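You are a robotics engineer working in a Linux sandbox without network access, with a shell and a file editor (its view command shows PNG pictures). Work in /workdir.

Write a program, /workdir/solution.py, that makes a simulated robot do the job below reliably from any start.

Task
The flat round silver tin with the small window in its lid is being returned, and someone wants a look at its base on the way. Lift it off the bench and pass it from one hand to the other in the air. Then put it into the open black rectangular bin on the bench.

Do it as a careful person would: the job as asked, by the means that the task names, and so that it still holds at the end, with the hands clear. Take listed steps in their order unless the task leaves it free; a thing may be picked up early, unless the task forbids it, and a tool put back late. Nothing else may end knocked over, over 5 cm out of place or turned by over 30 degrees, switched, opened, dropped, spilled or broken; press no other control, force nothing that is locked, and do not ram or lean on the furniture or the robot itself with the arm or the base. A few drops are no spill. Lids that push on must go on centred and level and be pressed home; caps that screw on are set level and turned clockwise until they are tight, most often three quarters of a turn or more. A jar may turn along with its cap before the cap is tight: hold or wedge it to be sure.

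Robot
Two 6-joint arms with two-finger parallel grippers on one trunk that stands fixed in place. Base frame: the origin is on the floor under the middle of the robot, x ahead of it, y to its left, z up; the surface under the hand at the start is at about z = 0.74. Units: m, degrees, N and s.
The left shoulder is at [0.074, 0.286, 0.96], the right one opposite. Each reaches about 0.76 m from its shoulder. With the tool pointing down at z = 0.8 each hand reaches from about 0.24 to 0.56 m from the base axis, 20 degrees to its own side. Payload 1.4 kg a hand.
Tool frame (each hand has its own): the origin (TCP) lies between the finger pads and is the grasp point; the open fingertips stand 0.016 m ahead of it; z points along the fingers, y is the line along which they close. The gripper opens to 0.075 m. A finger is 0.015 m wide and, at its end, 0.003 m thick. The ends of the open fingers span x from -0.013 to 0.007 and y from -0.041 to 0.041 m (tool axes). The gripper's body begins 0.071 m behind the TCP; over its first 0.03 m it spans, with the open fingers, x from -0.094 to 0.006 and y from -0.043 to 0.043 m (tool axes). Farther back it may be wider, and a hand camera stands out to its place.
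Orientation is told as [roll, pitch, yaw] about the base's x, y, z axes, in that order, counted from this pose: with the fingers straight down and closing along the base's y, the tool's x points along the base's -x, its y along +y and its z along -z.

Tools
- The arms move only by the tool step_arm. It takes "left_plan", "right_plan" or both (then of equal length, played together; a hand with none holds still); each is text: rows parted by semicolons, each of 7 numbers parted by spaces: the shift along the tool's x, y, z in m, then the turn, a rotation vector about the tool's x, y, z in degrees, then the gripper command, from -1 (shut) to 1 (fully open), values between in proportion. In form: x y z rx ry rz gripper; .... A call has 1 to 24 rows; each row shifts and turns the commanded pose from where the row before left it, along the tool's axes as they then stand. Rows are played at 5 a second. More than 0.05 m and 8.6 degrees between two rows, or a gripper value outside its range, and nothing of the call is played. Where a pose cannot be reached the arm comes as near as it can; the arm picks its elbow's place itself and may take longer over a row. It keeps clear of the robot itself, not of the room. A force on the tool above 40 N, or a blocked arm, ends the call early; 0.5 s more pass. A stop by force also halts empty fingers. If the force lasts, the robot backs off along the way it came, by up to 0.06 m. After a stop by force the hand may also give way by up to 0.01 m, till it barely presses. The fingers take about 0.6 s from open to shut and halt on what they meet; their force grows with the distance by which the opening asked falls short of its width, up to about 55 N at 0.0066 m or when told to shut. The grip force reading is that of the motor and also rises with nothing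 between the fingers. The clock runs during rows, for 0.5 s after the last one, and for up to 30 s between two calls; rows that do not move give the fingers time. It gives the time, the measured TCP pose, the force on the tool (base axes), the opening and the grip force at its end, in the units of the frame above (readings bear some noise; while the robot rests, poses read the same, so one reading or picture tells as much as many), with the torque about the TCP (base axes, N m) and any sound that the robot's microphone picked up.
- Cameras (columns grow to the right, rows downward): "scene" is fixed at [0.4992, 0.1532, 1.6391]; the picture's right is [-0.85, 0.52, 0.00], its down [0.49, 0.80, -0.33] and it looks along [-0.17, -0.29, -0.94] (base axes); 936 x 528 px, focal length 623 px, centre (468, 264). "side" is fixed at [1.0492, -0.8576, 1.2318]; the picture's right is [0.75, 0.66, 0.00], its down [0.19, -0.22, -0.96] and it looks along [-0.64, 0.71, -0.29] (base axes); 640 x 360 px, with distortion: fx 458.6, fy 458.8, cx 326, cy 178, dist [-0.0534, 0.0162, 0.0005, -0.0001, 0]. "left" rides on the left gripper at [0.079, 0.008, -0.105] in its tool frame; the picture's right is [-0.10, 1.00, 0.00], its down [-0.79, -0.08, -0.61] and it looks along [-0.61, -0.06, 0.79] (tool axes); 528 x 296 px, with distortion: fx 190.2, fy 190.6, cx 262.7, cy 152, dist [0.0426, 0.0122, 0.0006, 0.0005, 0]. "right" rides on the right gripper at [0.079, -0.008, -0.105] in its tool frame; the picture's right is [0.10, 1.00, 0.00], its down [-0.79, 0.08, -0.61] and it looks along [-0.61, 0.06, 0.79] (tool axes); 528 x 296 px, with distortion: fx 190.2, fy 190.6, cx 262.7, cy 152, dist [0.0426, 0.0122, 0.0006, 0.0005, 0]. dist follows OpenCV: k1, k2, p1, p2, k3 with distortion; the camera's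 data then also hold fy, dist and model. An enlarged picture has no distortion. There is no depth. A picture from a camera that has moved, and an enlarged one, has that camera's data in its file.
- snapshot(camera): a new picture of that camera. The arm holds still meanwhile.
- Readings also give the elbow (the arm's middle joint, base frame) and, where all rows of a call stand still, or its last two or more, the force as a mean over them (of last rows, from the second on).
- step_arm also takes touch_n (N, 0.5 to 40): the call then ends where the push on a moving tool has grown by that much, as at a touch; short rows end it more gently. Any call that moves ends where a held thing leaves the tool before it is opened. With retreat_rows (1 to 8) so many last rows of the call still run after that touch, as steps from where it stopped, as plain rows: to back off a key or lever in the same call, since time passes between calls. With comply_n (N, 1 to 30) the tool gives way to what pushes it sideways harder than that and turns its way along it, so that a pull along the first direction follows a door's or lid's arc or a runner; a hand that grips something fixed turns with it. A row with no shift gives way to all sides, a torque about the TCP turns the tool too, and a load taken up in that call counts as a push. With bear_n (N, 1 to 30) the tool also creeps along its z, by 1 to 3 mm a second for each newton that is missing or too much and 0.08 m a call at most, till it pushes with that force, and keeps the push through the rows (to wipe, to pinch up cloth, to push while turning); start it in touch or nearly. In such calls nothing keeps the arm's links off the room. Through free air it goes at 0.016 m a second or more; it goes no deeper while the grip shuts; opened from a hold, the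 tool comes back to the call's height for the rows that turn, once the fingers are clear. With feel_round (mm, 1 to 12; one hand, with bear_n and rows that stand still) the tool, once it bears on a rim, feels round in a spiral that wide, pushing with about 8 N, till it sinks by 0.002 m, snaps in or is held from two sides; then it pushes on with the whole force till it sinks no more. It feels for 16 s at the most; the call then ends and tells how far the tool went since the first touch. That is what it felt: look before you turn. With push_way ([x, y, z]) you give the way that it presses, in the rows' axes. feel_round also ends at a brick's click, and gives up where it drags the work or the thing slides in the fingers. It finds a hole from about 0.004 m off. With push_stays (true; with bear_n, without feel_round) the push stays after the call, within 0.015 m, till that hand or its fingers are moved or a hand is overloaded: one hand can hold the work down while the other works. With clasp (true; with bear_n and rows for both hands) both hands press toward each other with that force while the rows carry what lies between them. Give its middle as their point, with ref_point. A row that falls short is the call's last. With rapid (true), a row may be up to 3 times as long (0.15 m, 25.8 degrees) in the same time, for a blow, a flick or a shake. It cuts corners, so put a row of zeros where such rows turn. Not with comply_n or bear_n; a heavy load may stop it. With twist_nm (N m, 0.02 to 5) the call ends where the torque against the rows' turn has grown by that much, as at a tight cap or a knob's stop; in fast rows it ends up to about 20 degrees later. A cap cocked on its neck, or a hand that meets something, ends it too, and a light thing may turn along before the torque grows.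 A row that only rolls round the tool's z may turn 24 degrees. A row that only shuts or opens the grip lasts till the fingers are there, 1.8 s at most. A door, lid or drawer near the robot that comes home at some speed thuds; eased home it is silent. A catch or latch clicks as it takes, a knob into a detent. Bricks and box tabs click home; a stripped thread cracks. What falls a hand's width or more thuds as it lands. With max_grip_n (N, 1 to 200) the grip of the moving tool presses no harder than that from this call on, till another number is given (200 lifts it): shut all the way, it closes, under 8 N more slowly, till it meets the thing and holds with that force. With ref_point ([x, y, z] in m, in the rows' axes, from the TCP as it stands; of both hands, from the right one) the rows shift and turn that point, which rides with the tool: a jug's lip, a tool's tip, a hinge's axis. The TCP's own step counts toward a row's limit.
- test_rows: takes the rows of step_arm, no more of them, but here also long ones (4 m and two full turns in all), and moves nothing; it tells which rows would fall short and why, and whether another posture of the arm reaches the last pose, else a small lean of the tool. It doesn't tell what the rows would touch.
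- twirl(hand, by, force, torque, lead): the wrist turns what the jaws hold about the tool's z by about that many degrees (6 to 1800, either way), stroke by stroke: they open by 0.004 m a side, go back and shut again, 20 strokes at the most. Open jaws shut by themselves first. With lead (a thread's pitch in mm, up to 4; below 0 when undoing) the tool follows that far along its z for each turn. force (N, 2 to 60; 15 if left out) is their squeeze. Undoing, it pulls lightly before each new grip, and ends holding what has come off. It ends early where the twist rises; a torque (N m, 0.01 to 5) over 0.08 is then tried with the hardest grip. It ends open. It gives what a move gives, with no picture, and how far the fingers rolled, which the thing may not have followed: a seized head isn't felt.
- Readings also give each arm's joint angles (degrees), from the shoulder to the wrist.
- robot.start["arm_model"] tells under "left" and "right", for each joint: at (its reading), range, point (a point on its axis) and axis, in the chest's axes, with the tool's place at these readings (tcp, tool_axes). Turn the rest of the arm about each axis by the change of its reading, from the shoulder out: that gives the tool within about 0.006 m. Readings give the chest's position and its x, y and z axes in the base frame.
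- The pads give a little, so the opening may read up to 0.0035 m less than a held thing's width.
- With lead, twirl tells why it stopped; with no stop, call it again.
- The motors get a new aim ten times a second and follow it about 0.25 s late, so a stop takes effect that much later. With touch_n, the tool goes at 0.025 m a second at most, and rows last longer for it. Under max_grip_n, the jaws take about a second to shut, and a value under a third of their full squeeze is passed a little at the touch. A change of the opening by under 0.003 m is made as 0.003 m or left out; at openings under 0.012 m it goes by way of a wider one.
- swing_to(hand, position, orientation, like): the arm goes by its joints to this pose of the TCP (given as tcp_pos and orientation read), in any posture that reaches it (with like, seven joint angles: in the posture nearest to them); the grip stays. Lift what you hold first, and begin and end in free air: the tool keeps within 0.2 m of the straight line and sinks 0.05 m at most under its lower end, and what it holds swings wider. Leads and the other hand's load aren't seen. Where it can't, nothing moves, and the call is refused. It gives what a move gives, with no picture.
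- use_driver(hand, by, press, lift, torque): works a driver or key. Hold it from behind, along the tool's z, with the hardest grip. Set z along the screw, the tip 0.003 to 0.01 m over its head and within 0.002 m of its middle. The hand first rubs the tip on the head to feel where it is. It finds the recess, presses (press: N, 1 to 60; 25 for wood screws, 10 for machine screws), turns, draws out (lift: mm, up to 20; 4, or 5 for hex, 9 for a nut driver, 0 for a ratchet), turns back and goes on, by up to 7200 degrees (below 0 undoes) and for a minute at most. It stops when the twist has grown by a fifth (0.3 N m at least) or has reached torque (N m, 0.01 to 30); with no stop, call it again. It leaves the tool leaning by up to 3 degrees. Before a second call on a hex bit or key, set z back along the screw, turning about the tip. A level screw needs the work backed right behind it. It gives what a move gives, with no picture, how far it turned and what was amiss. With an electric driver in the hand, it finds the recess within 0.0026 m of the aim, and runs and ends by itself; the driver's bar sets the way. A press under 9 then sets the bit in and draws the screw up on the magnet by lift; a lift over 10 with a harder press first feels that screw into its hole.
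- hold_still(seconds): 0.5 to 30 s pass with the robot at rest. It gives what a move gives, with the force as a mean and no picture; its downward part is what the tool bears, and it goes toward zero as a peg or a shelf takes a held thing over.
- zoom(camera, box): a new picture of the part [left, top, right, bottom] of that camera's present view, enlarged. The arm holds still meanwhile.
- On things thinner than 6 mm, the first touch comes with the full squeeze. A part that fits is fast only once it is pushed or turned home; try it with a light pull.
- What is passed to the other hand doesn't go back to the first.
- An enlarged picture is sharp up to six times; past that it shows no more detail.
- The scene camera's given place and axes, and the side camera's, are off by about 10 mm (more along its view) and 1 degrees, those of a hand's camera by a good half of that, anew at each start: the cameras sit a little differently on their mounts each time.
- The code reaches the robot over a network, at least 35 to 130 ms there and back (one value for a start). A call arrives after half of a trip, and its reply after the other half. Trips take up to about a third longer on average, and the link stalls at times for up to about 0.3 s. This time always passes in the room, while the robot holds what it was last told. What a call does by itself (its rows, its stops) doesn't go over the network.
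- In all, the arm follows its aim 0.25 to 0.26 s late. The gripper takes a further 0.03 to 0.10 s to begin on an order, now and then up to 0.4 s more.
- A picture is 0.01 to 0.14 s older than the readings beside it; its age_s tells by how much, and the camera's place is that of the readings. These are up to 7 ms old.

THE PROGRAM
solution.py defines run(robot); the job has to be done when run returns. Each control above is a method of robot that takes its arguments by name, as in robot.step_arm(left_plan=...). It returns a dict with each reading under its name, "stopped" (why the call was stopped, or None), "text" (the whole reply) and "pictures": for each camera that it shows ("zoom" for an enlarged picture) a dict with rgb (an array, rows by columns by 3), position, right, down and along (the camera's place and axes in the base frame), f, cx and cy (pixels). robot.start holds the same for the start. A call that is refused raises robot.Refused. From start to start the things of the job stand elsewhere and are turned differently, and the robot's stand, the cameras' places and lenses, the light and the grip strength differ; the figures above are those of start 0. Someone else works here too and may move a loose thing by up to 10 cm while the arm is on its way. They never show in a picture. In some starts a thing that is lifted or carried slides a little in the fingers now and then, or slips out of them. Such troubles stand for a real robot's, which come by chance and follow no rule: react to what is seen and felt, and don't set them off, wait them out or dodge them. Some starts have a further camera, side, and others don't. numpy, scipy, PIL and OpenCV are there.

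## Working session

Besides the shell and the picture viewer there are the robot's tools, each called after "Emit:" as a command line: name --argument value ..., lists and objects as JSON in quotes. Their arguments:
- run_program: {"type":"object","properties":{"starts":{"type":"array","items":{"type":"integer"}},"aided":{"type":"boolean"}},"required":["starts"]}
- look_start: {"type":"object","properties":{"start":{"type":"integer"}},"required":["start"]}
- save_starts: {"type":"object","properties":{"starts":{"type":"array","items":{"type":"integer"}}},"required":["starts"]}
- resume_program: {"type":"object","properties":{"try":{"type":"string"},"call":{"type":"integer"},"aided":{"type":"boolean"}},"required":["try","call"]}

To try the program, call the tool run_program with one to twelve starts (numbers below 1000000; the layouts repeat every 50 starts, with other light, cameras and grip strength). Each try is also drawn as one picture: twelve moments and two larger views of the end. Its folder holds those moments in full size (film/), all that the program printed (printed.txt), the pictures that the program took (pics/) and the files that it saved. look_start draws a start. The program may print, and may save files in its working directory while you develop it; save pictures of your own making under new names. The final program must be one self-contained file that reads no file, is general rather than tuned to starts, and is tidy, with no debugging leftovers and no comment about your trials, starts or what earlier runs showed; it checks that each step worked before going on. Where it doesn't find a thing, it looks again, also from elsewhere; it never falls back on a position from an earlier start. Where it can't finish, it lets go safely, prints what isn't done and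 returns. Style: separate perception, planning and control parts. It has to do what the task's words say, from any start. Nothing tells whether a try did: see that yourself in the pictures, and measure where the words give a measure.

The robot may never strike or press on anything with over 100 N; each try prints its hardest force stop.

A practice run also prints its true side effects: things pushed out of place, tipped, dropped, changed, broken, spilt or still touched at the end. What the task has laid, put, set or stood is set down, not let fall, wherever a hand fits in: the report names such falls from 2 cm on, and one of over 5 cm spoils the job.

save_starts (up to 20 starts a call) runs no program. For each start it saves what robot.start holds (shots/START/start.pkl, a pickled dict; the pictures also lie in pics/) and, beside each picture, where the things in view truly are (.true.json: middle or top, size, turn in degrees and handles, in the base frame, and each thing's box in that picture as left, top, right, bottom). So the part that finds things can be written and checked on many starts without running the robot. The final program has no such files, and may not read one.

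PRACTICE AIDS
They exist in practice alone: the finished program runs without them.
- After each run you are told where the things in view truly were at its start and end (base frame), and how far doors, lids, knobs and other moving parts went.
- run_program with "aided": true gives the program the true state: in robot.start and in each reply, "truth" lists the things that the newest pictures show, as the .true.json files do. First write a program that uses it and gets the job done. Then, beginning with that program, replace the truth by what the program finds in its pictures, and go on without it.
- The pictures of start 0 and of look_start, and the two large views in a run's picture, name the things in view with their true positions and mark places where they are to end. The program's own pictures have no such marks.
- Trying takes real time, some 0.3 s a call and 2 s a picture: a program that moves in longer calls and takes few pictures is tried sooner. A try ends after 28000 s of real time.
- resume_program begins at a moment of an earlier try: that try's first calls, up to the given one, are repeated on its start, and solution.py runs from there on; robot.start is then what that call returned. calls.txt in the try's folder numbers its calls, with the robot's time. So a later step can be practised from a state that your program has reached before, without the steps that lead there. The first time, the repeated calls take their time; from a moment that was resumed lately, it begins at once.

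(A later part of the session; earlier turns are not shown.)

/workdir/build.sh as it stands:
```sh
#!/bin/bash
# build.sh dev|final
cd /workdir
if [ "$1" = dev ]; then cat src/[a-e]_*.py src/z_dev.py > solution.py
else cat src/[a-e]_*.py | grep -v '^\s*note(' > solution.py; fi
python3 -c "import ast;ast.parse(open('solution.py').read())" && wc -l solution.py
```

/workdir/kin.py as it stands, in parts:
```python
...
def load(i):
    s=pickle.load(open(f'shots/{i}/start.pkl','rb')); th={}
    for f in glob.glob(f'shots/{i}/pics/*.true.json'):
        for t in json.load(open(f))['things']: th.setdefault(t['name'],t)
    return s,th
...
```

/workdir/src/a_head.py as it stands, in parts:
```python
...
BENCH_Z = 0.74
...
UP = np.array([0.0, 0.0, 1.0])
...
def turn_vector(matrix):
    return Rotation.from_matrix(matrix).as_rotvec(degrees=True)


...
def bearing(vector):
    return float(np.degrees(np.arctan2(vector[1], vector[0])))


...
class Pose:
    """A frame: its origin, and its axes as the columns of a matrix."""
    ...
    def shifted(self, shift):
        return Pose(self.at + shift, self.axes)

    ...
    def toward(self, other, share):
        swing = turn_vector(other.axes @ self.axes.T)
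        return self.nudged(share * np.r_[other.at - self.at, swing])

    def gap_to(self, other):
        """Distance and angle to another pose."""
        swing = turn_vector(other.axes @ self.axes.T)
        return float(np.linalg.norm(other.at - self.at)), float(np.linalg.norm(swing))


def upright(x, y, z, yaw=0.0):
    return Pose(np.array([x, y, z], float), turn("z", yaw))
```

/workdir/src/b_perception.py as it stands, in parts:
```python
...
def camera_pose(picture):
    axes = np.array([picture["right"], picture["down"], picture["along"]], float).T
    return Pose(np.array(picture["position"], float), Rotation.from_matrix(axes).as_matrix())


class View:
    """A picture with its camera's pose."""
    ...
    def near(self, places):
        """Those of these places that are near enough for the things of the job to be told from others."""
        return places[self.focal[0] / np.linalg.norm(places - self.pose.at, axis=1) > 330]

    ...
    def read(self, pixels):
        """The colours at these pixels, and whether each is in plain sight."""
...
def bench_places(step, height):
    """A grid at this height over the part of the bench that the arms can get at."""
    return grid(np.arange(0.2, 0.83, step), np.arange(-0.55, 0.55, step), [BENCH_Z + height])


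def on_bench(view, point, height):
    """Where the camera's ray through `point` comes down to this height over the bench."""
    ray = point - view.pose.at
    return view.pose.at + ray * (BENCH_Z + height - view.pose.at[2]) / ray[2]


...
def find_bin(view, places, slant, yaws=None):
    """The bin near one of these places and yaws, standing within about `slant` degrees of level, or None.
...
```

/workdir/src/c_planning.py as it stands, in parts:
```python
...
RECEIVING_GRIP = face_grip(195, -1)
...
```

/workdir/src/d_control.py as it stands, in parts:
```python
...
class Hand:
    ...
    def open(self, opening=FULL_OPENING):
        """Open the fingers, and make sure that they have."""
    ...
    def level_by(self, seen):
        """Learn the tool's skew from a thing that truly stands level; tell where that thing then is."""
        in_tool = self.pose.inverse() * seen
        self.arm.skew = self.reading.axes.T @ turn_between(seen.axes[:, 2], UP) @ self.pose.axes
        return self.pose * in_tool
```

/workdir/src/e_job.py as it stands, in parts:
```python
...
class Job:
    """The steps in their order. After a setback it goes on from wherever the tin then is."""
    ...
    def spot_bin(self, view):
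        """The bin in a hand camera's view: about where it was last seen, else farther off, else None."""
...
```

```bash
cd /workdir && ls runs | tail -30; ls runs/030_start601 runs/030_start601/pics; cat runs/030_start601/printed.txt; cat runs/030_start601/calls.txt | cut -c1-220 | tail -70; cat lib.py; python3 t54.py
```

```text
027_start410
027_start420
027_start422
027_start426
027_start436
027_start442
027_start443
027_start445
028_start25
028_start509
028_start513
028_start517
028_start545
028_start547
029_start502
029_start511
029_start526
029_start533
030_start601
030_start604
030_start608
030_start614
030_start615
030_start618
030_start621
030_start627
030_start628
030_start630
030_start631
030_start648
runs/030_start601:
calls.txt
film
film.png
pics
printed.txt
solution.py

runs/030_start601/pics:
000_left.json
000_left.png
000_right.json
000_right.png
000_scene.json
000_scene.png
000_side.json
000_side.png
003_scene.json
003_scene.png
005_right.json
005_right.png
011_right.json
011_right.png
015_scene.json
015_scene.png
017_right.json
017_right.png
021_right.json
021_right.png
023_right.json
023_right.png
030_right.json
030_right.png
038_right.json
038_right.png
041_left.json
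041_left.png
045_left.json
045_left.png
047_left.json
047_left.png
049_left.json
049_left.png
058_left.json
058_left.png
062_left.json
062_left.png
067_left.json
067_left.png
071_left.json
071_left.png
073_left.json
073_left.png
076_scene.json
076_scene.png
079_left.json
079_left.png
085_left.json
085_left.png
087_left.json
087_left.png
097_left.json
097_left.png
100_scene.json
100_scene.png
101_side.json
101_side.png
102_right.json
102_right.png
104_right.json
104_right.png
107_left.json
107_left.png
109_left.json
109_left.png
Setback: the tin has moved.
Setback: the bin has moved.
Setback: the bin was not where it had been seen.
Setback: the tin is not yet seen in the bin.
Can't go on: no tin is to be seen lying within reach.
Not done: putting it in the bin
22 24.9 s step_arm
23 26.0 s hold_still
24 27.2 s step_arm
25 28.7 s step_arm
26 28.8 s snapshot
27 30.1 s step_arm
28 33.9 s step_arm
29 36.6 s hold_still
30 37.7 s hold_still
31 41.0 s step_arm
32 41.1 s snapshot
33 42.6 s hold_still
34 45.1 s step_arm
35 45.2 s snapshot
36 47.3 s step_arm
37 48.6 s step_arm
38 48.7 s snapshot
39 50.6 s step_arm
40 50.7 s snapshot
41 52.0 s step_arm
42 52.2 s snapshot
43 55.3 s step_arm
44 56.4 s hold_still
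45 57.5 s step_arm
46 58.9 s step_arm
47 61.9 s step_arm
48 63.1 s hold_still
49 63.2 s snapshot
50 64.2 s step_arm
51 69.1 s step_arm
52 69.3 s snapshot
53 72.7 s step_arm
54 73.8 s step_arm
55 74.6 s step_arm
56 74.8 s snapshot
57 76.8 s step_arm
58 79.7 s step_arm
59 79.8 s snapshot
60 82.3 s step_arm
61 82.5 s snapshot
62 87.0 s step_arm
63 87.2 s snapshot
64 92.7 s step_arm
65 92.9 s snapshot
66 96.8 s step_arm
67 97.8 s step_arm
68 98.7 s step_arm
69 99.5 s step_arm
70 99.6 s snapshot
71 102.3 s step_arm
72 102.5 s snapshot
73 105.0 s step_arm
74 106.6 s step_arm
75 108.4 s step_arm
76 109.2 s step_arm
77 110.3 s step_arm
78 112.3 s step_arm
79 114.2 s step_arm
80 114.3 s snapshot
81 118.8 s step_arm
82 118.9 s snapshot
83 120.4 s snapshot
84 121.3 s snapshot
85 123.6 s step_arm
86 123.7 s snapshot
87 126.1 s step_arm
88 126.2 s snapshot
89 128.5 s step_arm
90 128.7 s snapshot
91 131.1 s step_arm
import glob,pickle,sys,time
exec(''.join(open(f).read() for f in sorted(glob.glob('/workdir/src/[a-d]_*.py'))))
def note(*a,**k): pass
from kin import load,ori2R
np.set_printoptions(precision=1,suppress=True,linewidth=200)
_cache={}
def load_run(run):
    if run not in _cache:
        if len(_cache)>3: _cache.clear()
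        _cache[run]=(pickle.load(open(f'/workdir/runs/{run}/log.pkl','rb')),pickle.load(open(f'/workdir/runs/{run}/notes.pkl','rb')))
    return _cache[run]
def P(t): return None if t is None else Pose(t[0],t[1])
def truth(reply,name):
    for x in reply.get('truth') or []:
        if x['name']==name: return x
def hand_view(run,n,skew=True):
    log,notes=load_run(run)
    h=[v['hand'] for k,w,v in notes if k==n and w=='look'][0]
    tool=P(h['reading']).turned(h['skew'] if skew else np.eye(3)); pic=list(log[n][2]['pictures'].values())[0]
    v=View(pic,tool*P(h['mount'])); v.hide_gripper(tool,h['opening'])
    return v,tool,h,pic
def draw(pic,view,items,scale=1,box=None):
    im=cv2.resize(pic['rgb'][...,::-1],None,fx=scale,fy=scale,interpolation=cv2.INTER_CUBIC).copy()
    for pts,col in items:
        for u in view.pixels(pts): cv2.circle(im,(int((u[0]+.5)*scale),int((u[1]+.5)*scale)),1,col,-1)
    if box is not None:
        c,r=box; im=cv2.getRectSubPix(im,(int(2*r*scale),int(2*r*scale)),(float(c[0]*scale),float(c[1]*scale)))
    return im
def sheet(ims,cols,out='/workdir/viz/m.png'):
    while len(ims)%cols: ims.append(np.zeros_like(ims[0]))
    cv2.imwrite(out,np.vstack([np.hstack(ims[i:i+cols]) for i in range(0,len(ims),cols)]))
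def label(im,t): cv2.putText(im,str(t),(4,14),0,0.45,(0,255,255),1); return im
mount [2.9 0.5 6.9]
062_left tool [417.3 111.  956.8] z [ 31.4  13.7 -45.9] held [-2.2  0.  16.7] q [ 34.9   7.2 107.7  43.8 120.6 110.3]
     [407.4 171.2 723.1] [-0.   3.8 57.2] yaw 111 sight 0.80 fit 0.49 like 0.86 
     [398.3 148.5 745.2] [ 0.6 -5.9 57. ] yaw 109 sight 0.67 fit 0.53 like 0.46 
     [386.5 146.3 748.6] [-2.4 -0.5 57.2] yaw 119 sight 0.64 fit 0.31 like 0.36 
     [397.4 157.1 734. ] [-7.3  0.5 56.8] yaw 103 sight 0.68 fit 0.51 like 0.50 
     [408.6 178.4 729. ] [ 5.1 -0.2 57.1] yaw 106 sight 0.84 fit 0.42 like 0.42 
     [468.4 169.  748.2] [-3.8  1.7 57.1] yaw 107 sight 0.71 fit 0.28 like 0.22 
     [497.2 208.4 717.6] [ 2.4  2.2 57.2] yaw 113 sight 0.80 fit 0.32 like 0.47 
     [446.6 187.  721.1] [ 3.4  2.2 57.2] yaw 113 sight 0.81 fit 0.39 like 0.10 
     [463.6 194.3 719.5] [ 3.7  2.6 57.1] yaw 113 sight 0.82 fit 0.34 like 0.47 
     [400.1 137.1 741.3] [-0.8 -1.2 57.3] yaw 122 sight 0.64 fit 0.28 like 0.55 
067_left tool [427.  172.6 893.3] z [ 31.5   9.8 -46.8] held [-2.1 -0.  16.3] q [ 22.1   4.9 126.6  19.9 111.5  97.5]
     [394.2 137.  728.8] [-8.1 -0.  56.7] yaw 104 sight 0.39 fit 0.60 like 0.41 <<<
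     [395.2 139.1 727.1] [-7.6 -0.8 56.8] yaw 105 sight 0.40 fit 0.58 like 0.42 
     [439.2 154.4 727.9] [ 5.   4.4 56.9] yaw 115 sight 0.55 fit 0.26 like -0.06 
     [381.3 145.  735.3] [ 2.7 -0.4 57.2] yaw 121 sight 0.45 fit 0.21 like 0.29 
     [435.1 144.1 740.1] [-0.3  1.7 57.3] yaw 111 sight 0.51 fit 0.28 like 0.15 
     [393.3 104.9 746.7] [-0.2 -2.2 57.3] yaw 122 sight 0.36 fit 0.23 like 0.18 
     [418.8 185.2 736.8] [ 0.1 -0.1 57.3] yaw 120 sight 0.51 fit 0.07 like 0.24 
     [416.5 152.8 721.2] [ 6.4  3.2 56.8] yaw 121 sight 0.52 fit 0.26 like 0.07 
     [463.5 169.3 741.2] [-2.9  1.  57.2] yaw 122 sight 0.55 fit 0.16 like -0.03 
     [416.3 133.1 722.3] [ 6.5  0.9 56.9] yaw 122 sight 0.50 fit 0.28 like 0.00 
071_left tool [364.6 117.6 956.3] z [ 39.6   4.4 -41.2] held [-2.4 -0.  16.6] q [ 37.8 -11.5 130.9  25.9 119.   98.1]
     [402.9 168.1 719.8] [ 5.6 -6.  56.7] yaw 113 sight 0.76 fit 0.50 like 0.97 
     [417.7 175.6 716.5] [ 7.7 -6.3 56.4] yaw 113 sight 0.80 fit 0.66 like 0.85 <<<
     [406.4 170.2 718.3] [ 7.1 -6.  56.5] yaw 113 sight 0.77 fit 0.50 like 0.98 
     [399.4 164.5 725.6] [ 6.4 -3.3 56.8] yaw 113 sight 0.76 fit 0.44 like 0.88 
     [436.2 183.3 715.1] [ 8.3 -5.8 56.4] yaw 113 sight 0.84 fit 0.46 like 0.39 
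     [374.1 189.  737.7] [ 2.1 -1.6 57.2] yaw 111 sight 0.76 fit 0.18 like 0.17 
     [416.2 175.2 716.6] [ 6.9 -6.9 56.5] yaw 113 sight 0.79 fit 0.67 like 0.86 
     [428.  163.4 712. ] [ 2.3  6.9 56.8] yaw 114 sight 0.80 fit 0.51 like 0.40 
     [415.9 174.6 717. ] [ 6.8 -6.5 56.5] yaw 112 sight 0.79 fit 0.65 like 0.86 
     [385.9 133.6 743.4] [-4.8 -2.4 57. ] yaw 105 sight 0.62 fit 0.36 like 0.13 
073_left tool [ 341.4  118.7 1011.3] z [ 39.6   5.  -41.2] held [-2.5 -0.  16.4] q [ 41.4 -16.9 121.8  42.5 121.5 101.3]
     [411.5 185.  717.4] [ 6.5 -7.  56.5] yaw 112 sight 0.74 fit 0.66 like 0.92 
     [411.4 184.9 717.6] [ 6.5 -6.8 56.5] yaw 112 sight 0.74 fit 0.66 like 0.92 <<<
     [467.8 193.9 705.3] [ 4.3  4.6 56.9] yaw 113 sight 0.89 fit 0.41 like 0.03 
     [411.6 185.1 717.3] [ 6.5 -7.  56.5] yaw 112 sight 0.74 fit 0.65 like 0.92 
     [390.  140.7 741.2] [ 2.  -3.4 57.2] yaw 120 sight 0.60 fit 0.31 like 0.05 
     [404.6 181.3 719.5] [ 9.7 -5.5 56.2] yaw 113 sight 0.73 fit 0.54 like 0.89 
     [393.8 148.9 736.2] [ 1.   2.3 57.2] yaw 113 sight 0.65 fit 0.35 like 0.33 
079_left tool [403.5 110.5 954.8] z [ 37.4  12.5 -41.6] held [-2.4 -0.  17. ] q [ 37.9   0.6 119.   32.7 124.9 110.1]
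     [396.9 141.4 736.1] [ 0.8 -0.1 57.3] yaw 120 sight 0.63 fit 0.31 like 0.63 
     [410.2 168.3 724. ] [ 2.9 -0.9 57.2] yaw 113 sight 0.79 fit 0.49 like 0.74 
     [463.6 171.7 731.3] [ 0.8  1.  57.3] yaw 106 sight 0.77 fit 0.22 like 0.18 
     [399.3 174.5 735.7] [ 1.3 -1.5 57.3] yaw 104 sight 0.81 fit 0.34 like 0.48 
     [417.2 175.1 724.1] [ 9.1 -6.9 56.2] yaw 113 sight 0.81 fit 0.67 like 0.91 <<<
     [446. 183. 722.] [ 3.1  1.8 57.2] yaw 114 sight 0.86 fit 0.36 like 0.14 
     [380.2 123.3 736.4] [-1.9  1.6 57.2] yaw 125 sight 0.61 fit 0.24 like 0.48 
     [408.3 164.6 727.1] [ 3.9  1.7 57.1] yaw 115 sight 0.75 fit 0.52 like 0.70 
     [456.3 187.5 721.8] [ 4.2  0.9 57.1] yaw 114 sight 0.86 fit 0.31 like 0.25 
     [396.2 100.  751.6] [-5.3 -4.3 56.9] yaw 105 sight 0.44 fit 0.34 like -0.04 
085_left tool [355.5 135.9 912.4] z [ 41.5   4.9 -39.2] held [-2.2 -0.  16.4] q [ 36.9 -12.9 144.8  10.5 120.2  98. ]
     [422.2 170.6 709.3] [ 7.2 -6.6 56.5] yaw 113 sight 0.73 fit 0.67 like 0.82 <<<
     [424.9 134.6 745.5] [-0.9 -1.5 57.3] yaw 110 sight 0.59 fit 0.34 like 0.43 
     [432.7 164.7 712.6] [ 1.8  4.6 57.1] yaw 113 sight 0.75 fit 0.37 like 0.67 
     [396.9 151.5 719. ] [ 6.1 -1.7 56.9] yaw 119 sight 0.67 fit 0.27 like 0.63 
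     [405.9 187.1 718.3] [ 3.3  2.5 57.1] yaw 123 sight 0.80 fit 0.21 like 0.06 
     [486.1 167.4 736.9] [-1.   2.2 57.2] yaw 109 sight 0.71 fit 0.22 like -0.04 
     [434.5 102.8 760.6] [-5.   0.  57.1] yaw 123 sight 0.51 fit 0.16 like -0.02 
     [393.4 135.3 735. ] [ 1.9 -3.  57.2] yaw 106 sight 0.59 fit 0.31 like -0.01 
     [421.2 170.4 709.1] [ 6.5 -6.9 56.5] yaw 112 sight 0.71 fit 0.67 like 0.82 
     [407.9 172.9 761.1] [-2.1 -3.6 57.1] yaw 115 sight 0.64 fit 0.21 like -0.01 
087_left tool [364.6 137.8 883.8] z [ 41.4   5.  -39.3] held [-2.  -0.  16.6] q [ 35.2  -6.9 147.8   0.8 119.2  96.5]
     [414.  169.5 746.9] [-2.  -2.7 57.2] yaw 116 sight 0.64 fit 0.26 like 0.14 
     [425.  126.3 749.3] [-2.1 -0.6 57.3] yaw 106 sight 0.55 fit 0.29 like 0.38 
     [384.4 113.1 741.6] [-1.1 -1.3 57.3] yaw 109 sight 0.47 fit 0.37 like 0.16 
     [452.2 142.7 749.3] [-1.7 -0.5 57.3] yaw 122 sight 0.58 fit 0.21 like 0.09 
     [425.5 165.9 708. ] [ 7.1 -6.6 56.5] yaw 112 sight 0.67 fit 0.65 like 0.65 
     [425.4 165.9 708. ] [ 7.1 -6.5 56.5] yaw 112 sight 0.67 fit 0.67 like 0.65 <<<
     [420.9 172.2 746.6] [ 0.8 -2.2 57.3] yaw 114 sight 0.65 fit 0.23 like 0.07 
     [464.  146.7 737. ] [ 1.4 -0.3 57.3] yaw 113 sight 0.62 fit 0.21 like 0.31 
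     [434.5  83.7 752.4] [-2.9 -2.  57.2] yaw 125 sight 0.43 fit 0.25 like 0.28 
     [376.4 105.6 734.7] [ 1.9  1.1 57.3] yaw 121 sight 0.50 fit 0.23 like 0.43 
097_left tool [336.8 134.4 954.6] z [ 41.3   4.2 -39.5] held [-2.  -0.  16.6] q [ 39.6 -20.7 139.3  24.9 121.1 100.6]
     [418.3 177.6 710.6] [ 7.3 -7.  56.4] yaw 112 sight 0.77 fit 0.62 like 0.82 <<<
     [396.4 160.3 727.3] [ 2.   2.6 57.2] yaw 121 sight 0.73 fit 0.23 like 0.31 
     [430.3 195.5 698.3] [ 7.  -1.4 56.9] yaw 105 sight 0.88 fit 0.32 like 0.59 
     [420.9 142.1 750.6] [-2.  -1.9 57.2] yaw 110 sight 0.71 fit 0.30 like 0.07 
     [422.  179.2 710. ] [ 8.9 -6.7 56.2] yaw 112 sight 0.79 fit 0.58 like 0.78 
     [399.5 159.9 714.3] [ 3.5  2.6 57.1] yaw 113 sight 0.72 fit 0.36 like 0.69 
     [392.3 189.1 734.2] [ 1.6  1.3 57.3] yaw 123 sight 0.81 fit 0.16 like -0.14 
```

View /workdir/viz/h601.png

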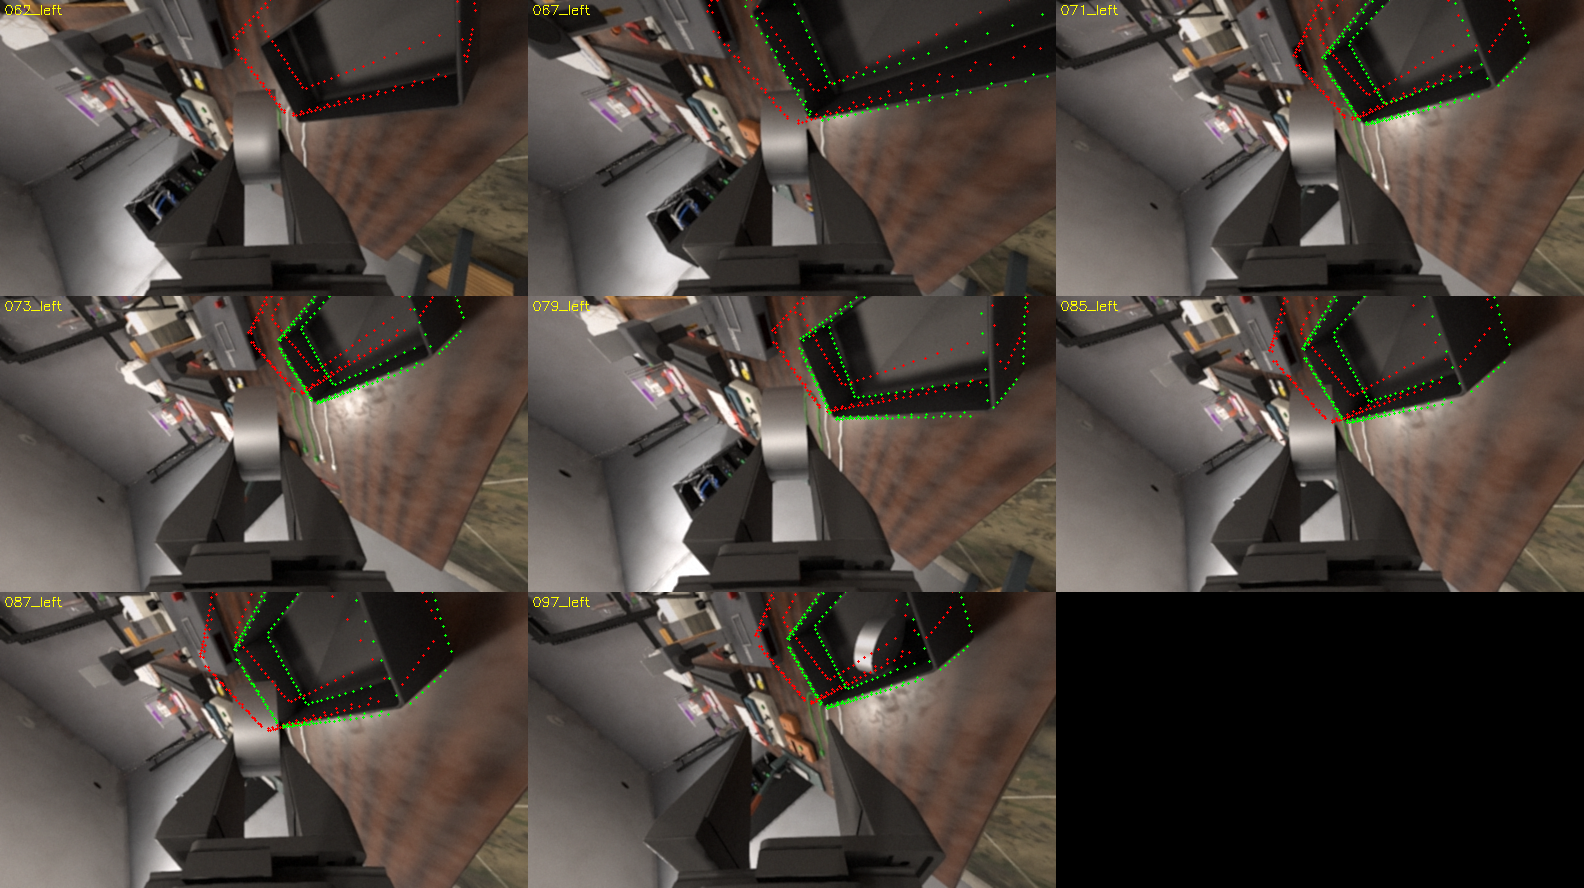

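```bash
cd /workdir && cp -r src src_bak030 && ./build.sh dev && cat dv.sh summ.py
```

```text
1474 solution.py
#!/bin/bash
# dv.sh run from-pattern count
sed -n "/$2/,\$p" runs/$1/dev.txt | grep -v "seen bin\|## survey" | sed 's/{.camera.: //; s/ bin \[.*//; s/  */ /g; s/ was=.*tin=/ tin=/; s/ expected=.*//' | cut -c1-${4:-140} | head -$3
import pickle,json,glob,os,numpy as np
for i in sorted(int(x) for x in os.listdir('shots')):
    s=pickle.load(open(f'shots/{i}/start.pkl','rb'))
    th={}
    for f in glob.glob(f'shots/{i}/pics/*.true.json'):
        for t in json.load(open(f))['things']:
            th.setdefault(t['name'],[t,[]])[1].append(f.split('_')[-1][:2])
    tin=th.get('desiccant tin',[None,[]]); b=th.get('returns bin',[None,[]])
    print(i,'tin',tin[0] and (tin[0]['centre'],tin[0]['size'],tin[0]['foot_top_z']),tin[1],'bin',b[0] and (b[0]['centre'],b[0]['size'],b[0]['yaw']),b[1])
    print('    L',s['left_tcp_pos'],'R',s['right_tcp_pos'],'chest',s['chest position'], 'scene',s['pictures']['scene']['position'],s['pictures']['scene']['rgb'].shape, sorted(set(th)-{'desiccant tin','returns bin'}))
```

Emit:
run_program --starts '[601]' --aided true

```text
start 601: the program ran to its end; ended at 89 s after 63 calls; force stops 0; side effects: none; picture: runs/032_start601/film.png
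truly, at the start (base frame, m): desiccant tin middle [0.488, -0.237, 0.752], turned 61.0 degrees; returns bin middle [0.435, 0.135, 0.775], turned 115.0 degrees; lithium cell middle [0.568, -0.32, 0.749], turned -83.0 degrees; lithium cell middle [0.612, -0.32, 0.749], turned -88.0 degrees; keystone jack middle [0.566, -0.42, 0.755], turned -98.0 degrees; keystone jack middle [0.567, -0.451, 0.755], turned -107.0 degrees; lithium cell middle [0.656, -0.32, 0.749], turned -93.0 degrees; keystone jack middle [0.618, -0.422, 0.755], turned -108.0 degrees; keystone jack middle [0.571, -0.487, 0.755], turned -114.0 degrees; keystone jack middle [0.616, -0.455, 0.755], turned -97.0 degrees
truly, at the end (base frame, m): desiccant tin middle [0.478, 0.146, 0.756], turned -133.0 degrees; returns bin middle [0.435, 0.135, 0.775], turned 115.0 degrees; lithium cell middle [0.568, -0.32, 0.749], turned -83.0 degrees; white test lead middle [0.551, 0.374, 0.743]; keystone jack middle [0.566, -0.42, 0.755], turned -98.0 degrees; keystone jack middle [0.567, -0.451, 0.755], turned -107.0 degrees; lithium cell middle [0.612, -0.32, 0.749], turned -88.0 degrees; keystone jack middle [0.571, -0.487, 0.755], turned -114.0 degrees; white lead second plug middle [0.532, 0.523, 0.746], turned 0.0 degrees; keystone jack middle [0.618, -0.422, 0.755], turned -108.0 degrees; keystone jack middle [0.616, -0.455, 0.755], turned -97.0 degrees; white lead first plug middle [0.572, 0.498, 0.746], turned 0.0 degrees; jacks bin middle [0.615, -0.46, 0.762], turned -90.0 degrees; green test lead middle [0.621, 0.374, 0.743]; lithium cell middle [0.656, -0.32, 0.749], turned -93.0 degrees; keystone jack middle [0.62, -0.491, 0.755], turned -65.0 degrees
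truly, parts that move: cell tester test button slides from 0 (shut) to 3 (open) mm: -0 at the start, -0 to -0 on the way, -0 at the end; insert press power switch turns from -24 (shut) to 24 (open) degrees: -24 at the start, -24 to -24 on the way, -24 at the end; insert press handle slides from 0 (shut) to 62 (open) mm: -0 at the start, -0 to -0 on the way, -0 at the end
Done: the tin was passed from hand to hand and lies in the bin.
```

```bash
cd /workdir && cut -c1-260 runs/032_start601/dev.txt | tail -45; sed -n 40,95p runs/030_start601/calls.txt | head -0
```

```text
 30 snapshot {'camera': 'left'} tin [0.379, -0.053, 0.924] yaw 134.0 tilt 19 bin [0.435, 0.135, 0.775] yaw 115.0 tilt 0
 31 t 42.3 step l rows 4  at [392.6 -24.5 903. ] F [-4.0, 1.6, 2.9] w 75.0/64.5 q [ 24  33 118 -29  34  57] 
 32 snapshot {'camera': 'left'} tin [0.379, -0.053, 0.924] yaw 134.0 tilt 19 bin [0.435, 0.135, 0.775] yaw 115.0 tilt 0
 33 t 44.3 step l rows 4  at [401.2 -36.5 903.2] F [-2.3, 1.5, -1.8] w 75.0/64.5 q [ 26  33 113 -19  38  57] 
 34 snapshot {'camera': 'left'} tin [0.379, -0.053, 0.924] yaw 134.0 tilt 19 bin [0.435, 0.135, 0.775] yaw 115.0 tilt 0
 35 t 45.7 step l rows 1  at [398.7 -39.5 902.5] F [0.5, -0.2, -2.6] w 75.0/64.5 q [ 26  33 113 -19  38  57] 
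 36 t 46.6 step l rows 1  at [398.4 -39.5 904.5] F [-0.9, -0.3, -4.1] w 75.0/64.5 q [ 26  33 113 -18  38  57] 
 37 t 49.2 step l rows 1 {'max_grip_n': 35} at [399.  -39.5 906. ] F [1.8, -0.9, 0.0] w 24.8/64.5 q [ 26  32 113 -18  39  57] 
 38 t 50.4 hold r rows 1 {'seconds': 0.5} at [378.6 -57.3 934.7] F [-0.5, -0.1, -2.2] w 24.8/64.5 q [ 24   6 120  15  48 -42] 
 39 t 51.4 step r rows 1  at [378.3 -56.6 934.9] F [-1.1, 0.2, -2.2] w 24.5/74.5 q [ 24   6 120  15  47 -42] 
 40 t 52.9 step r rows 4  at [ 368.6 -121.5  958.2] F [3.8, 0.5, 1.1] w 24.5/74.5 q [ 13  -1 121  30  41 -54] 
 41 t 55.9 step r rows 12  at [ 329.3 -331.2  976.7] F [-0.5, 1.1, -2.9] w 24.5/74.5 q [ -7  -4 108  61  87  -7] 
 42 t 57.0 hold r rows 1 {'seconds': 0.5} at [ 329.4 -331.2  976.7] F [0.5, 0.0, -2.6] w 24.5/74.5 q [ -7  -4 108  61  87  -7] 
 43 snapshot {'camera': 'left'} tin [0.379, -0.053, 0.924] yaw 134.0 tilt 19 bin [0.435, 0.135, 0.775] yaw 115.0 tilt 0
## held held=([-2.7  0.  16.5] z[  0.  -57.3   0. ] yaw 180) was=([-3.2 -0.  15.9] z[  0.  -57.3   0. ] yaw 180) tin=([403.2 -54.3 899.7] z[ -0.1 -21.7  53. ] yaw 80)
 44 t 58.2 step l rows 1  at [396.9 -38.7 916.6] F [0.0, 0.5, -5.7] w 24.5/74.5 q [ 26  31 112 -15  39  57] 
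## placing tool=([468.6 129.5 791.2] z[ 31.1  14.1 -46. ] yaw -93) held=([-2.7  0.  16.5] z[  0.  -57.3   0. ] yaw 180)
 45 t 63.9 step l rows 14  at [418.6 106.5 953.2] F [3.6, -2.3, -1.3] w 24.5/74.5 q [ 35   8 107  44 120 110] 
 46 snapshot {'camera': 'left'} tin [0.42, 0.098, 0.962] yaw -126.0 tilt 52 bin [0.435, 0.135, 0.775] yaw 115.0 tilt 0
## held held=([-1.8  0.  15.3] z[  0.  -57.3  -0. ] yaw -180) was=([-2.7  0.  16.5] z[  0.  -57.3   0. ] yaw 180) tin=([427.  111.  941.7] z[ 48.1 -12.9  28.4] yaw 178)
## follow bin hand=([418.6 105.7 953.5] z[ 37.3   7.5 -42.9] yaw -92) skew [ 8.1  4.7 -6.1] bin=([445.8 142.7 721.7] z[-0.  -0.  57.3] yaw 112)
## placing tool=([487.7 141.5 772.3] z[ 30.5  15.4 -46. ] yaw -91) held=([-1.8  0.  15.3] z[  0.  -57.3  -0. ] yaw -180)
 47 t 68.1 step l rows 2  at [437.4 117.3 940.8] F [-5.0, 4.6, -3.1] w 24.5/74.5 q [ 33  20  93  58 122 111] 
 48 t 69.3 step l rows 3  at [457.3 123.9 891.7] F [2.5, -3.2, 0.2] w 24.5/74.5 q [ 31  24  98  45 122 109] 
 49 t 70.2 step l rows 1  at [454.4 125.3 884.8] F [-0.1, 0.0, 0.3] w 24.5/74.5 q [ 31  24 100  44 122 109] 
 50 snapshot {'camera': 'left'} tin [0.457, 0.119, 0.889] yaw -117.0 tilt 59 bin [0.435, 0.135, 0.775] yaw 115.0 tilt 0
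## held held=([-1.   0.  14.2] z[  0.  -57.3   0. ] yaw 180) was=([-1.8  0.  15.3] z[  0.  -57.3  -0. ] yaw -180) tin=([462.3 129.1 873.9] z[47.9 -9.7 29.9] yaw -179)
## follow bin hand=([454.5 124.4 884.9] z[ 32.4  14.7 -44.9] yaw -89) skew [ 9.4  5.  -6.8] seen=([448.9 146.8 721. ] z[-0.  -0.  57.3] yaw 113) bin=([445.8 142.7 721.7] z[-0.  -0.  57.3] yaw 112)
 51 t 72.3 step l rows 2  at [464.7 131.2 859. ] F [-0.7, -1.4, 0.5] w 24.5/74.5 q [ 30  27 102  38 122 107] 
 52 t 73.2 step l rows 1  at [460.7 131.7 853.1] F [-5.8, 4.2, -0.4] w 24.5/74.5 q [ 30  29  99  42 122 107] 
 53 t 74.0 step l rows 1  at [464.8 130.3 859.1] F [-6.8, 3.5, -1.0] w 24.5/74.5 q [ 30  29  98  43 122 107] 
 54 snapshot {'camera': 'left'} tin [0.467, 0.125, 0.862] yaw -116.0 tilt 62 bin [0.435, 0.135, 0.775] yaw 115.0 tilt 0
## held held=([-2.7  0.  19.6] z[  0.  -57.3   0. ] yaw 180) was=([-1.   0.  14.2] z[  0.  -57.3   0. ] yaw 180) tin=([475.6 137.3 844. ] z[ 48.6 -10.5  28.5] yaw -178)
## follow bin hand=([465.2 129.4 858.9] z[ 30.   15.3 -46.3] yaw -91) skew [ 9.   5.2 -6.8] seen=([444.8 147.4 721. ] z[-0.  -0.  57.3] yaw 112) bin=([447.2 144.6 721.4] z[-0.  -0.  57.3] yaw 113)
 55 t 76.0 step l rows 1  at [464.8 130.4 858.7] F [0.8, -2.1, 1.0] w 24.5/74.5 q [ 30  30  98  43 122 107] 
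 56 t 77.6 step l rows 5  at [479.8 141.1 802.6] F [-0.8, -0.7, 0.8] w 24.5/74.5 q [ 27  36 101  31 121 104] 
 57 t 79.4 step l rows 6  at [492.2 142.9 772.9] F [-1.3, 0.3, 3.3] w 24.5/74.5 q [ 26  41 100  25 121 103] 
## down gap=[ 4.2 -1.6  1.1] overreach=[-4.2  1.6 -5.1]
 58 t 80.3 step l rows 1  at [493.1 142.6 773.3] F [-5.2, 2.3, 1.6] w 24.5/74.5 q [ 26  42 100  26 121 103] 
 59 t 81.3 step l rows 1  at [493.8 142.7 773.5] F [-1.3, 0.1, 1.9] w 54.5/74.5 q [ 26  42 100  25 121 103] 
 60 t 83.4 step l rows 7  at [472.9 140.6 807.7] F [0.0, 0.8, -1.5] w 54.5/74.5 q [ 28  35 101  33 121 104] 
 61 t 85.2 step l rows 6  at [437.1 120.5 931.9] F [-0.2, 0.9, -3.4] w 54.5/74.5 q [ 33  22  92  59 123 110] 
 62 snapshot {'camera': 'left'} tin [0.478, 0.146, 0.756] yaw -133.0 tilt 0 bin [0.435, 0.135, 0.775] yaw 115.0 tilt 0
## check tin=([486.  148.7 746.3] z[-1.   1.3 57.3] yaw 0)
 63 t 89.0 step l rows 12  at [332.  328.7 984.2] F [0.3, -1.5, -0.4] w 74.5/74.5 q [  0 -11 114  55  99  -6] 
```

View /workdir/runs/030_start601/film.png

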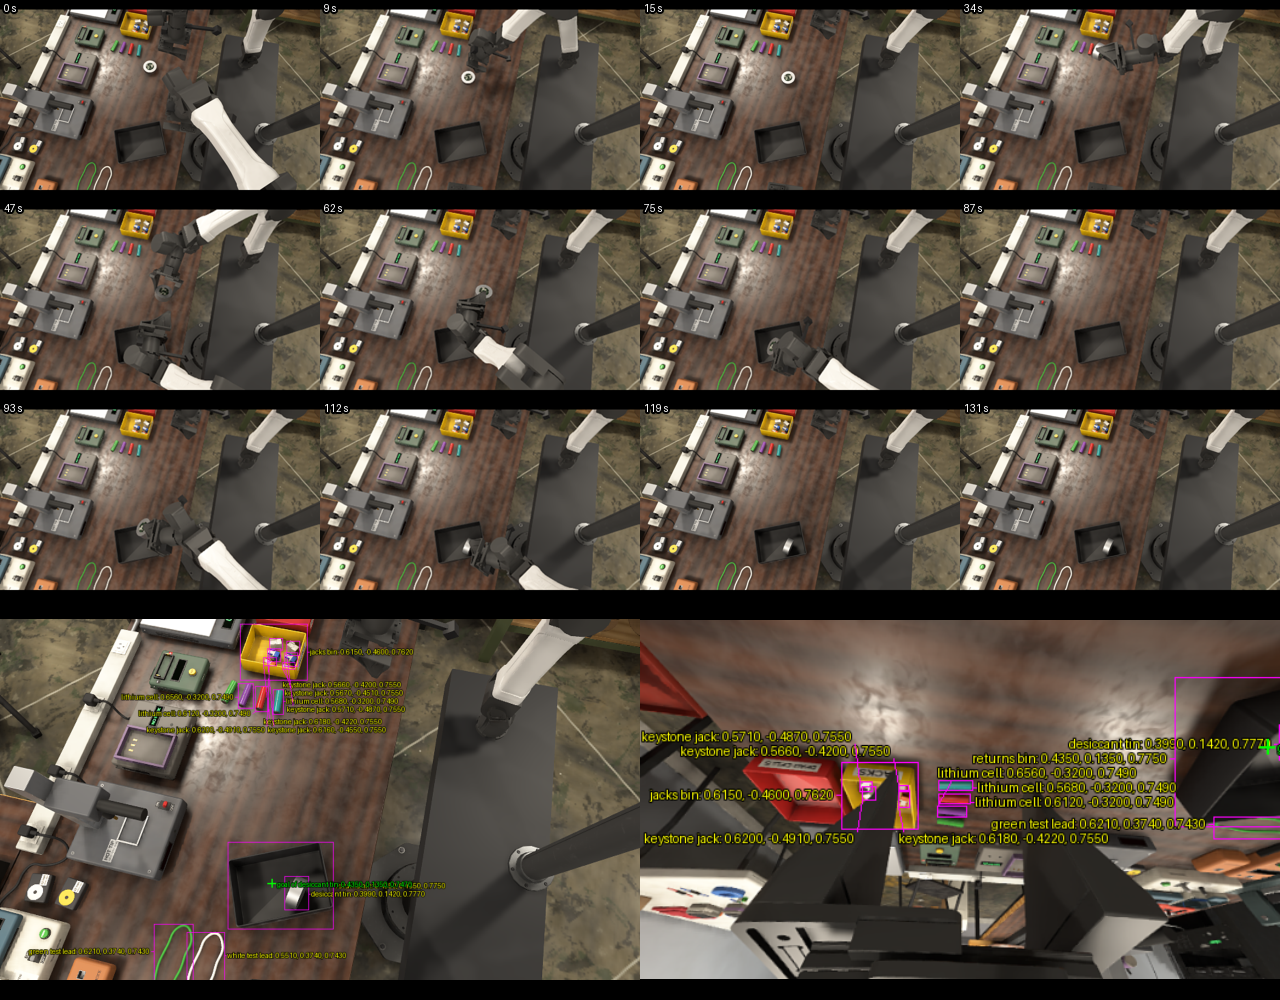

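```bash
cd /workdir && cat > t55.py <<'EOF'
import json, sys
import lib
from lib import *
from PIL import Image
exec(open('src/d_control.py').read())
exec(open('src/e_job.py').read())
d='runs/030_start601/pics/'
def pic(n):
    p=json.load(open(d+n+'.json')); p['rgb']=np.array(Image.open(d+n+'.png').convert('RGB')); return p
start=pickle.load(open('shots/601/start.pkl','rb'))
class R:
    def snapshot(s,camera): return {'pictures':{camera:pic(s.n)}}
r=R(); r.start=start
j=Job(r); h=j.hands[1]
def survey(n):
    p=pic(n); v=View(p,camera_pose(p)); s=find_bin(v,v.near(bench_places(.01,0)),1.0)
    j.bin=upright(*on_bench(v,s.at,0),bearing(s.axes[:,0])); print('survey',j.bin.at*1e3,bearing(j.bin.axes[:,0]))
survey('015_scene')
j.bin=j.bin.shifted(np.array([0,0,0.]))
h.held=Pose(np.array([-.0022,0,.0167]), RECEIVING_GRIP.axes.T); h.opening=.0246
def look(n,kind):
    r.n=n
    if kind=='sight': j.bin=j.bin.shifted((BENCH_Z-j.bin.at[2])*UP)
    v=h.look(); seen=j.spot_bin(v)
    if seen is None: print(n,kind,'none'); return
    t=seen.axes[:,2]*57.3
    seen=h.level_by(seen)
    if kind=='sight' or j.bin.gap_to(seen)[0]>.03: j.bin=seen
    else: j.bin=j.bin.toward(seen,.45)
    print(n,kind,'tilt',t,'seen',seen.at*1e3,'yaw %.0f'%bearing(seen.axes[:,0]),'skew',turn_vector(h.arm.skew),'bin',j.bin.at*1e3)
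look('062_left','sight'); look('067_left','follow'); look('071_left','sight'); look('073_left','sight'); survey('076_scene')
look('079_left','sight'); look('085_left','follow'); look('087_left','follow')
EOF
python3 t55.py; sed -n '50,80p' runs/030_start601/calls.txt | head -0; grep -n "note(" src/*.py | cut -c1-150
```

```text
survey [409.7 136.6 740. ] 116.18086461964572
062_left sight tilt [ 8.  -7.7 56.2] seen [445.3 142.6 721.3] yaw 112 skew [ 8.   4.7 -6.2] bin [445.3 142.6 721.3]
067_left follow tilt [-2.9  1.5 57.2] seen [427.  140.8 713.3] yaw 112 skew [ 5.1  4.  -4.9] bin [437.1 141.8 717.7]
071_left sight tilt [ 3.9  0.5 57.2] seen [449.7 146.8 720.2] yaw 112 skew [ 8.7  2.3 -4.6] bin [449.7 146.8 720.2]
073_left sight tilt [ 0.1 -0.2 57.3] seen [452.5 149.3 723.5] yaw 112 skew [ 8.8  2.4 -4.8] bin [452.5 149.3 723.5]
survey [409.7 136.6 740. ] 116.06556240879259
079_left sight tilt [-0.4 -3.1 57.2] seen [452.4 142.2 718.9] yaw 113 skew [ 8.4  4.7 -6.9] bin [452.4 142.2 718.9]
085_left follow tilt [-0.2  2.3 57.3] seen [444.5 143.4 715.1] yaw 111 skew [ 7.8  3.3 -5.1] bin [448.9 142.7 717.2]
087_left follow tilt [-0.1 -1.4 57.3] seen [448.6 137.9 709.7] yaw 112 skew [ 8.   4.2 -6.2] bin [448.8 140.6 713.8]
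src/b_perception.py:290:        note("tin?", fit=fit, likeness=likeness, window=with_window)
src/b_perception.py:350:        note("body?", score=score, fit=fit)
src/b_perception.py:378:    note("held", held=seen and tool.inverse() * seen, was=held, tin=seen)
src/b_perception.py:502:        note("bin?", fit=fit, likeness=likeness)
src/d_control.py:150:        note("look", hand=self)
src/e_job.py:43:                note("SETBACK", why=setback)
src/e_job.py:105:            note("survey", bin=bin_pose, tin=tin_at, lid_up=self.lid_up)
src/e_job.py:143:        note("size up", hand=hand, tin=tin, bin=self.bin, clutter=len(clutter), pick=pick, lid_up=self.lid_up)
src/e_job.py:156:            note("line up", hand=hand, tin=tin_at)
src/e_job.py:217:        note("passing", tin=way.tin)
src/e_job.py:234:        note("placing", tool=self.bin * placing.tool, held=hand.held)
src/e_job.py:258:        note("follow bin", hand=hand, bin=self.bin)
src/e_job.py:266:        note("follow bin", hand=hand, seen=seen, bin=self.bin)
src/e_job.py:277:        note("down", gap=hand.pose.at - placing.station(self.bin, 0).at, overreach=overreach)
src/e_job.py:296:        note("check", tin=tin)
src/z_dev.py:31:def note(what, **values):
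```

```bash
cd /workdir && nproc && free -g | head -2 && for p in $(ls runs | cut -c1-3 | sort -u); do n=$(ls -d runs/${p}_* | wc -l); l=$(ls runs/${p}_*/log.pkl 2>/dev/null | wc -l); t=$(grep -l "tin \[" runs/${p}_*/dev.txt 2>/dev/null | wc -l); echo "$p runs $n logs $l truth $t"; done; grep -n "def find_bin" -A28 src/b_perception.py | head -40
```

```text
2
               total        used        free      shared  buff/cache   available
Mem:               3           0           3           0           0           3
004 runs 1 logs 1 truth 0
005 runs 1 logs 1 truth 0
006 runs 12 logs 12 truth 12
007 runs 6 logs 6 truth 6
008 runs 6 logs 6 truth 6
009 runs 10 logs 10 truth 10
010 runs 10 logs 10 truth 10
011 runs 10 logs 10 truth 10
012 runs 4 logs 4 truth 4
013 runs 4 logs 4 truth 4
014 runs 5 logs 5 truth 5
015 runs 4 logs 4 truth 4
016 runs 3 logs 3 truth 3
017 runs 12 logs 12 truth 12
018 runs 4 logs 4 truth 4
019 runs 3 logs 3 truth 3
020 runs 1 logs 1 truth 1
021 runs 12 logs 0 truth 0
022 runs 12 logs 0 truth 0
023 runs 2 logs 2 truth 2
024 runs 1 logs 0 truth 0
025 runs 1 logs 0 truth 0
026 runs 1 logs 0 truth 0
027 runs 12 logs 12 truth 12
028 runs 6 logs 6 truth 6
029 runs 4 logs 4 truth 4
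030 runs 12 logs 0 truth 0
032 runs 1 logs 1 truth 1
484:def find_bin(view, places, slant, yaws=None):
485-    """The bin near one of these places and yaws, standing within about `slant` degrees of level, or None.
486-
487-    Of fits that are about as good, the one nearest to the middle of the places is taken.
488-    """
489-    tones, in_sight = view.tones_at(places[:, None] + UP * BIN_HEIGHT + 0.04 * spokes(8))
490-    redness = tones[..., 1]
491-    plain = mean_where(np.abs(redness - mean_where(redness, in_sight)[:, None]), in_sight) < 0.08
492-    likely = places[plain & in_sight.any(axis=1) & (mean_where(redness, in_sight) < 0.25)]
493-    if len(likely) == 0:
494-        return None
495-    middle, extent = places.mean(axis=0), np.linalg.norm(np.ptp(places, axis=0)) / 2
496-    yaws = np.arange(0, 180, 7.5) if yaws is None else yaws
497-    scores = np.array([bin_likeness(view, likely, turn("z", yaw)) for yaw in yaws])
498-    found = []
499-    for index in best_apart(scores.max(axis=0), likely, 0.018, 10):
500-        fit = fit_bin(view, upright(*likely[index], yaws[scores[:, index].argmax()]), slant)
501-        likeness = bin_likeness(view, fit.pose.at[None], fit.pose.axes)[0]
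502-        note("bin?", fit=fit, likeness=likeness)
503-        if fit.fitting > 0.55 and fit.in_sight > 0.35 and likeness > 0.35:
504-            aside = np.linalg.norm((fit.pose.at - middle)[:2]) / extent
505-            above = (view.pose.at[2] - middle[2] - fit.pose.inward(view.pose.at)[2]) / 0.03
506-            found.append((likeness + fit.fitting - 0.3 * aside ** 2 - 0.2 * above ** 2, fit.pose))
507-    return best_of(found)
```

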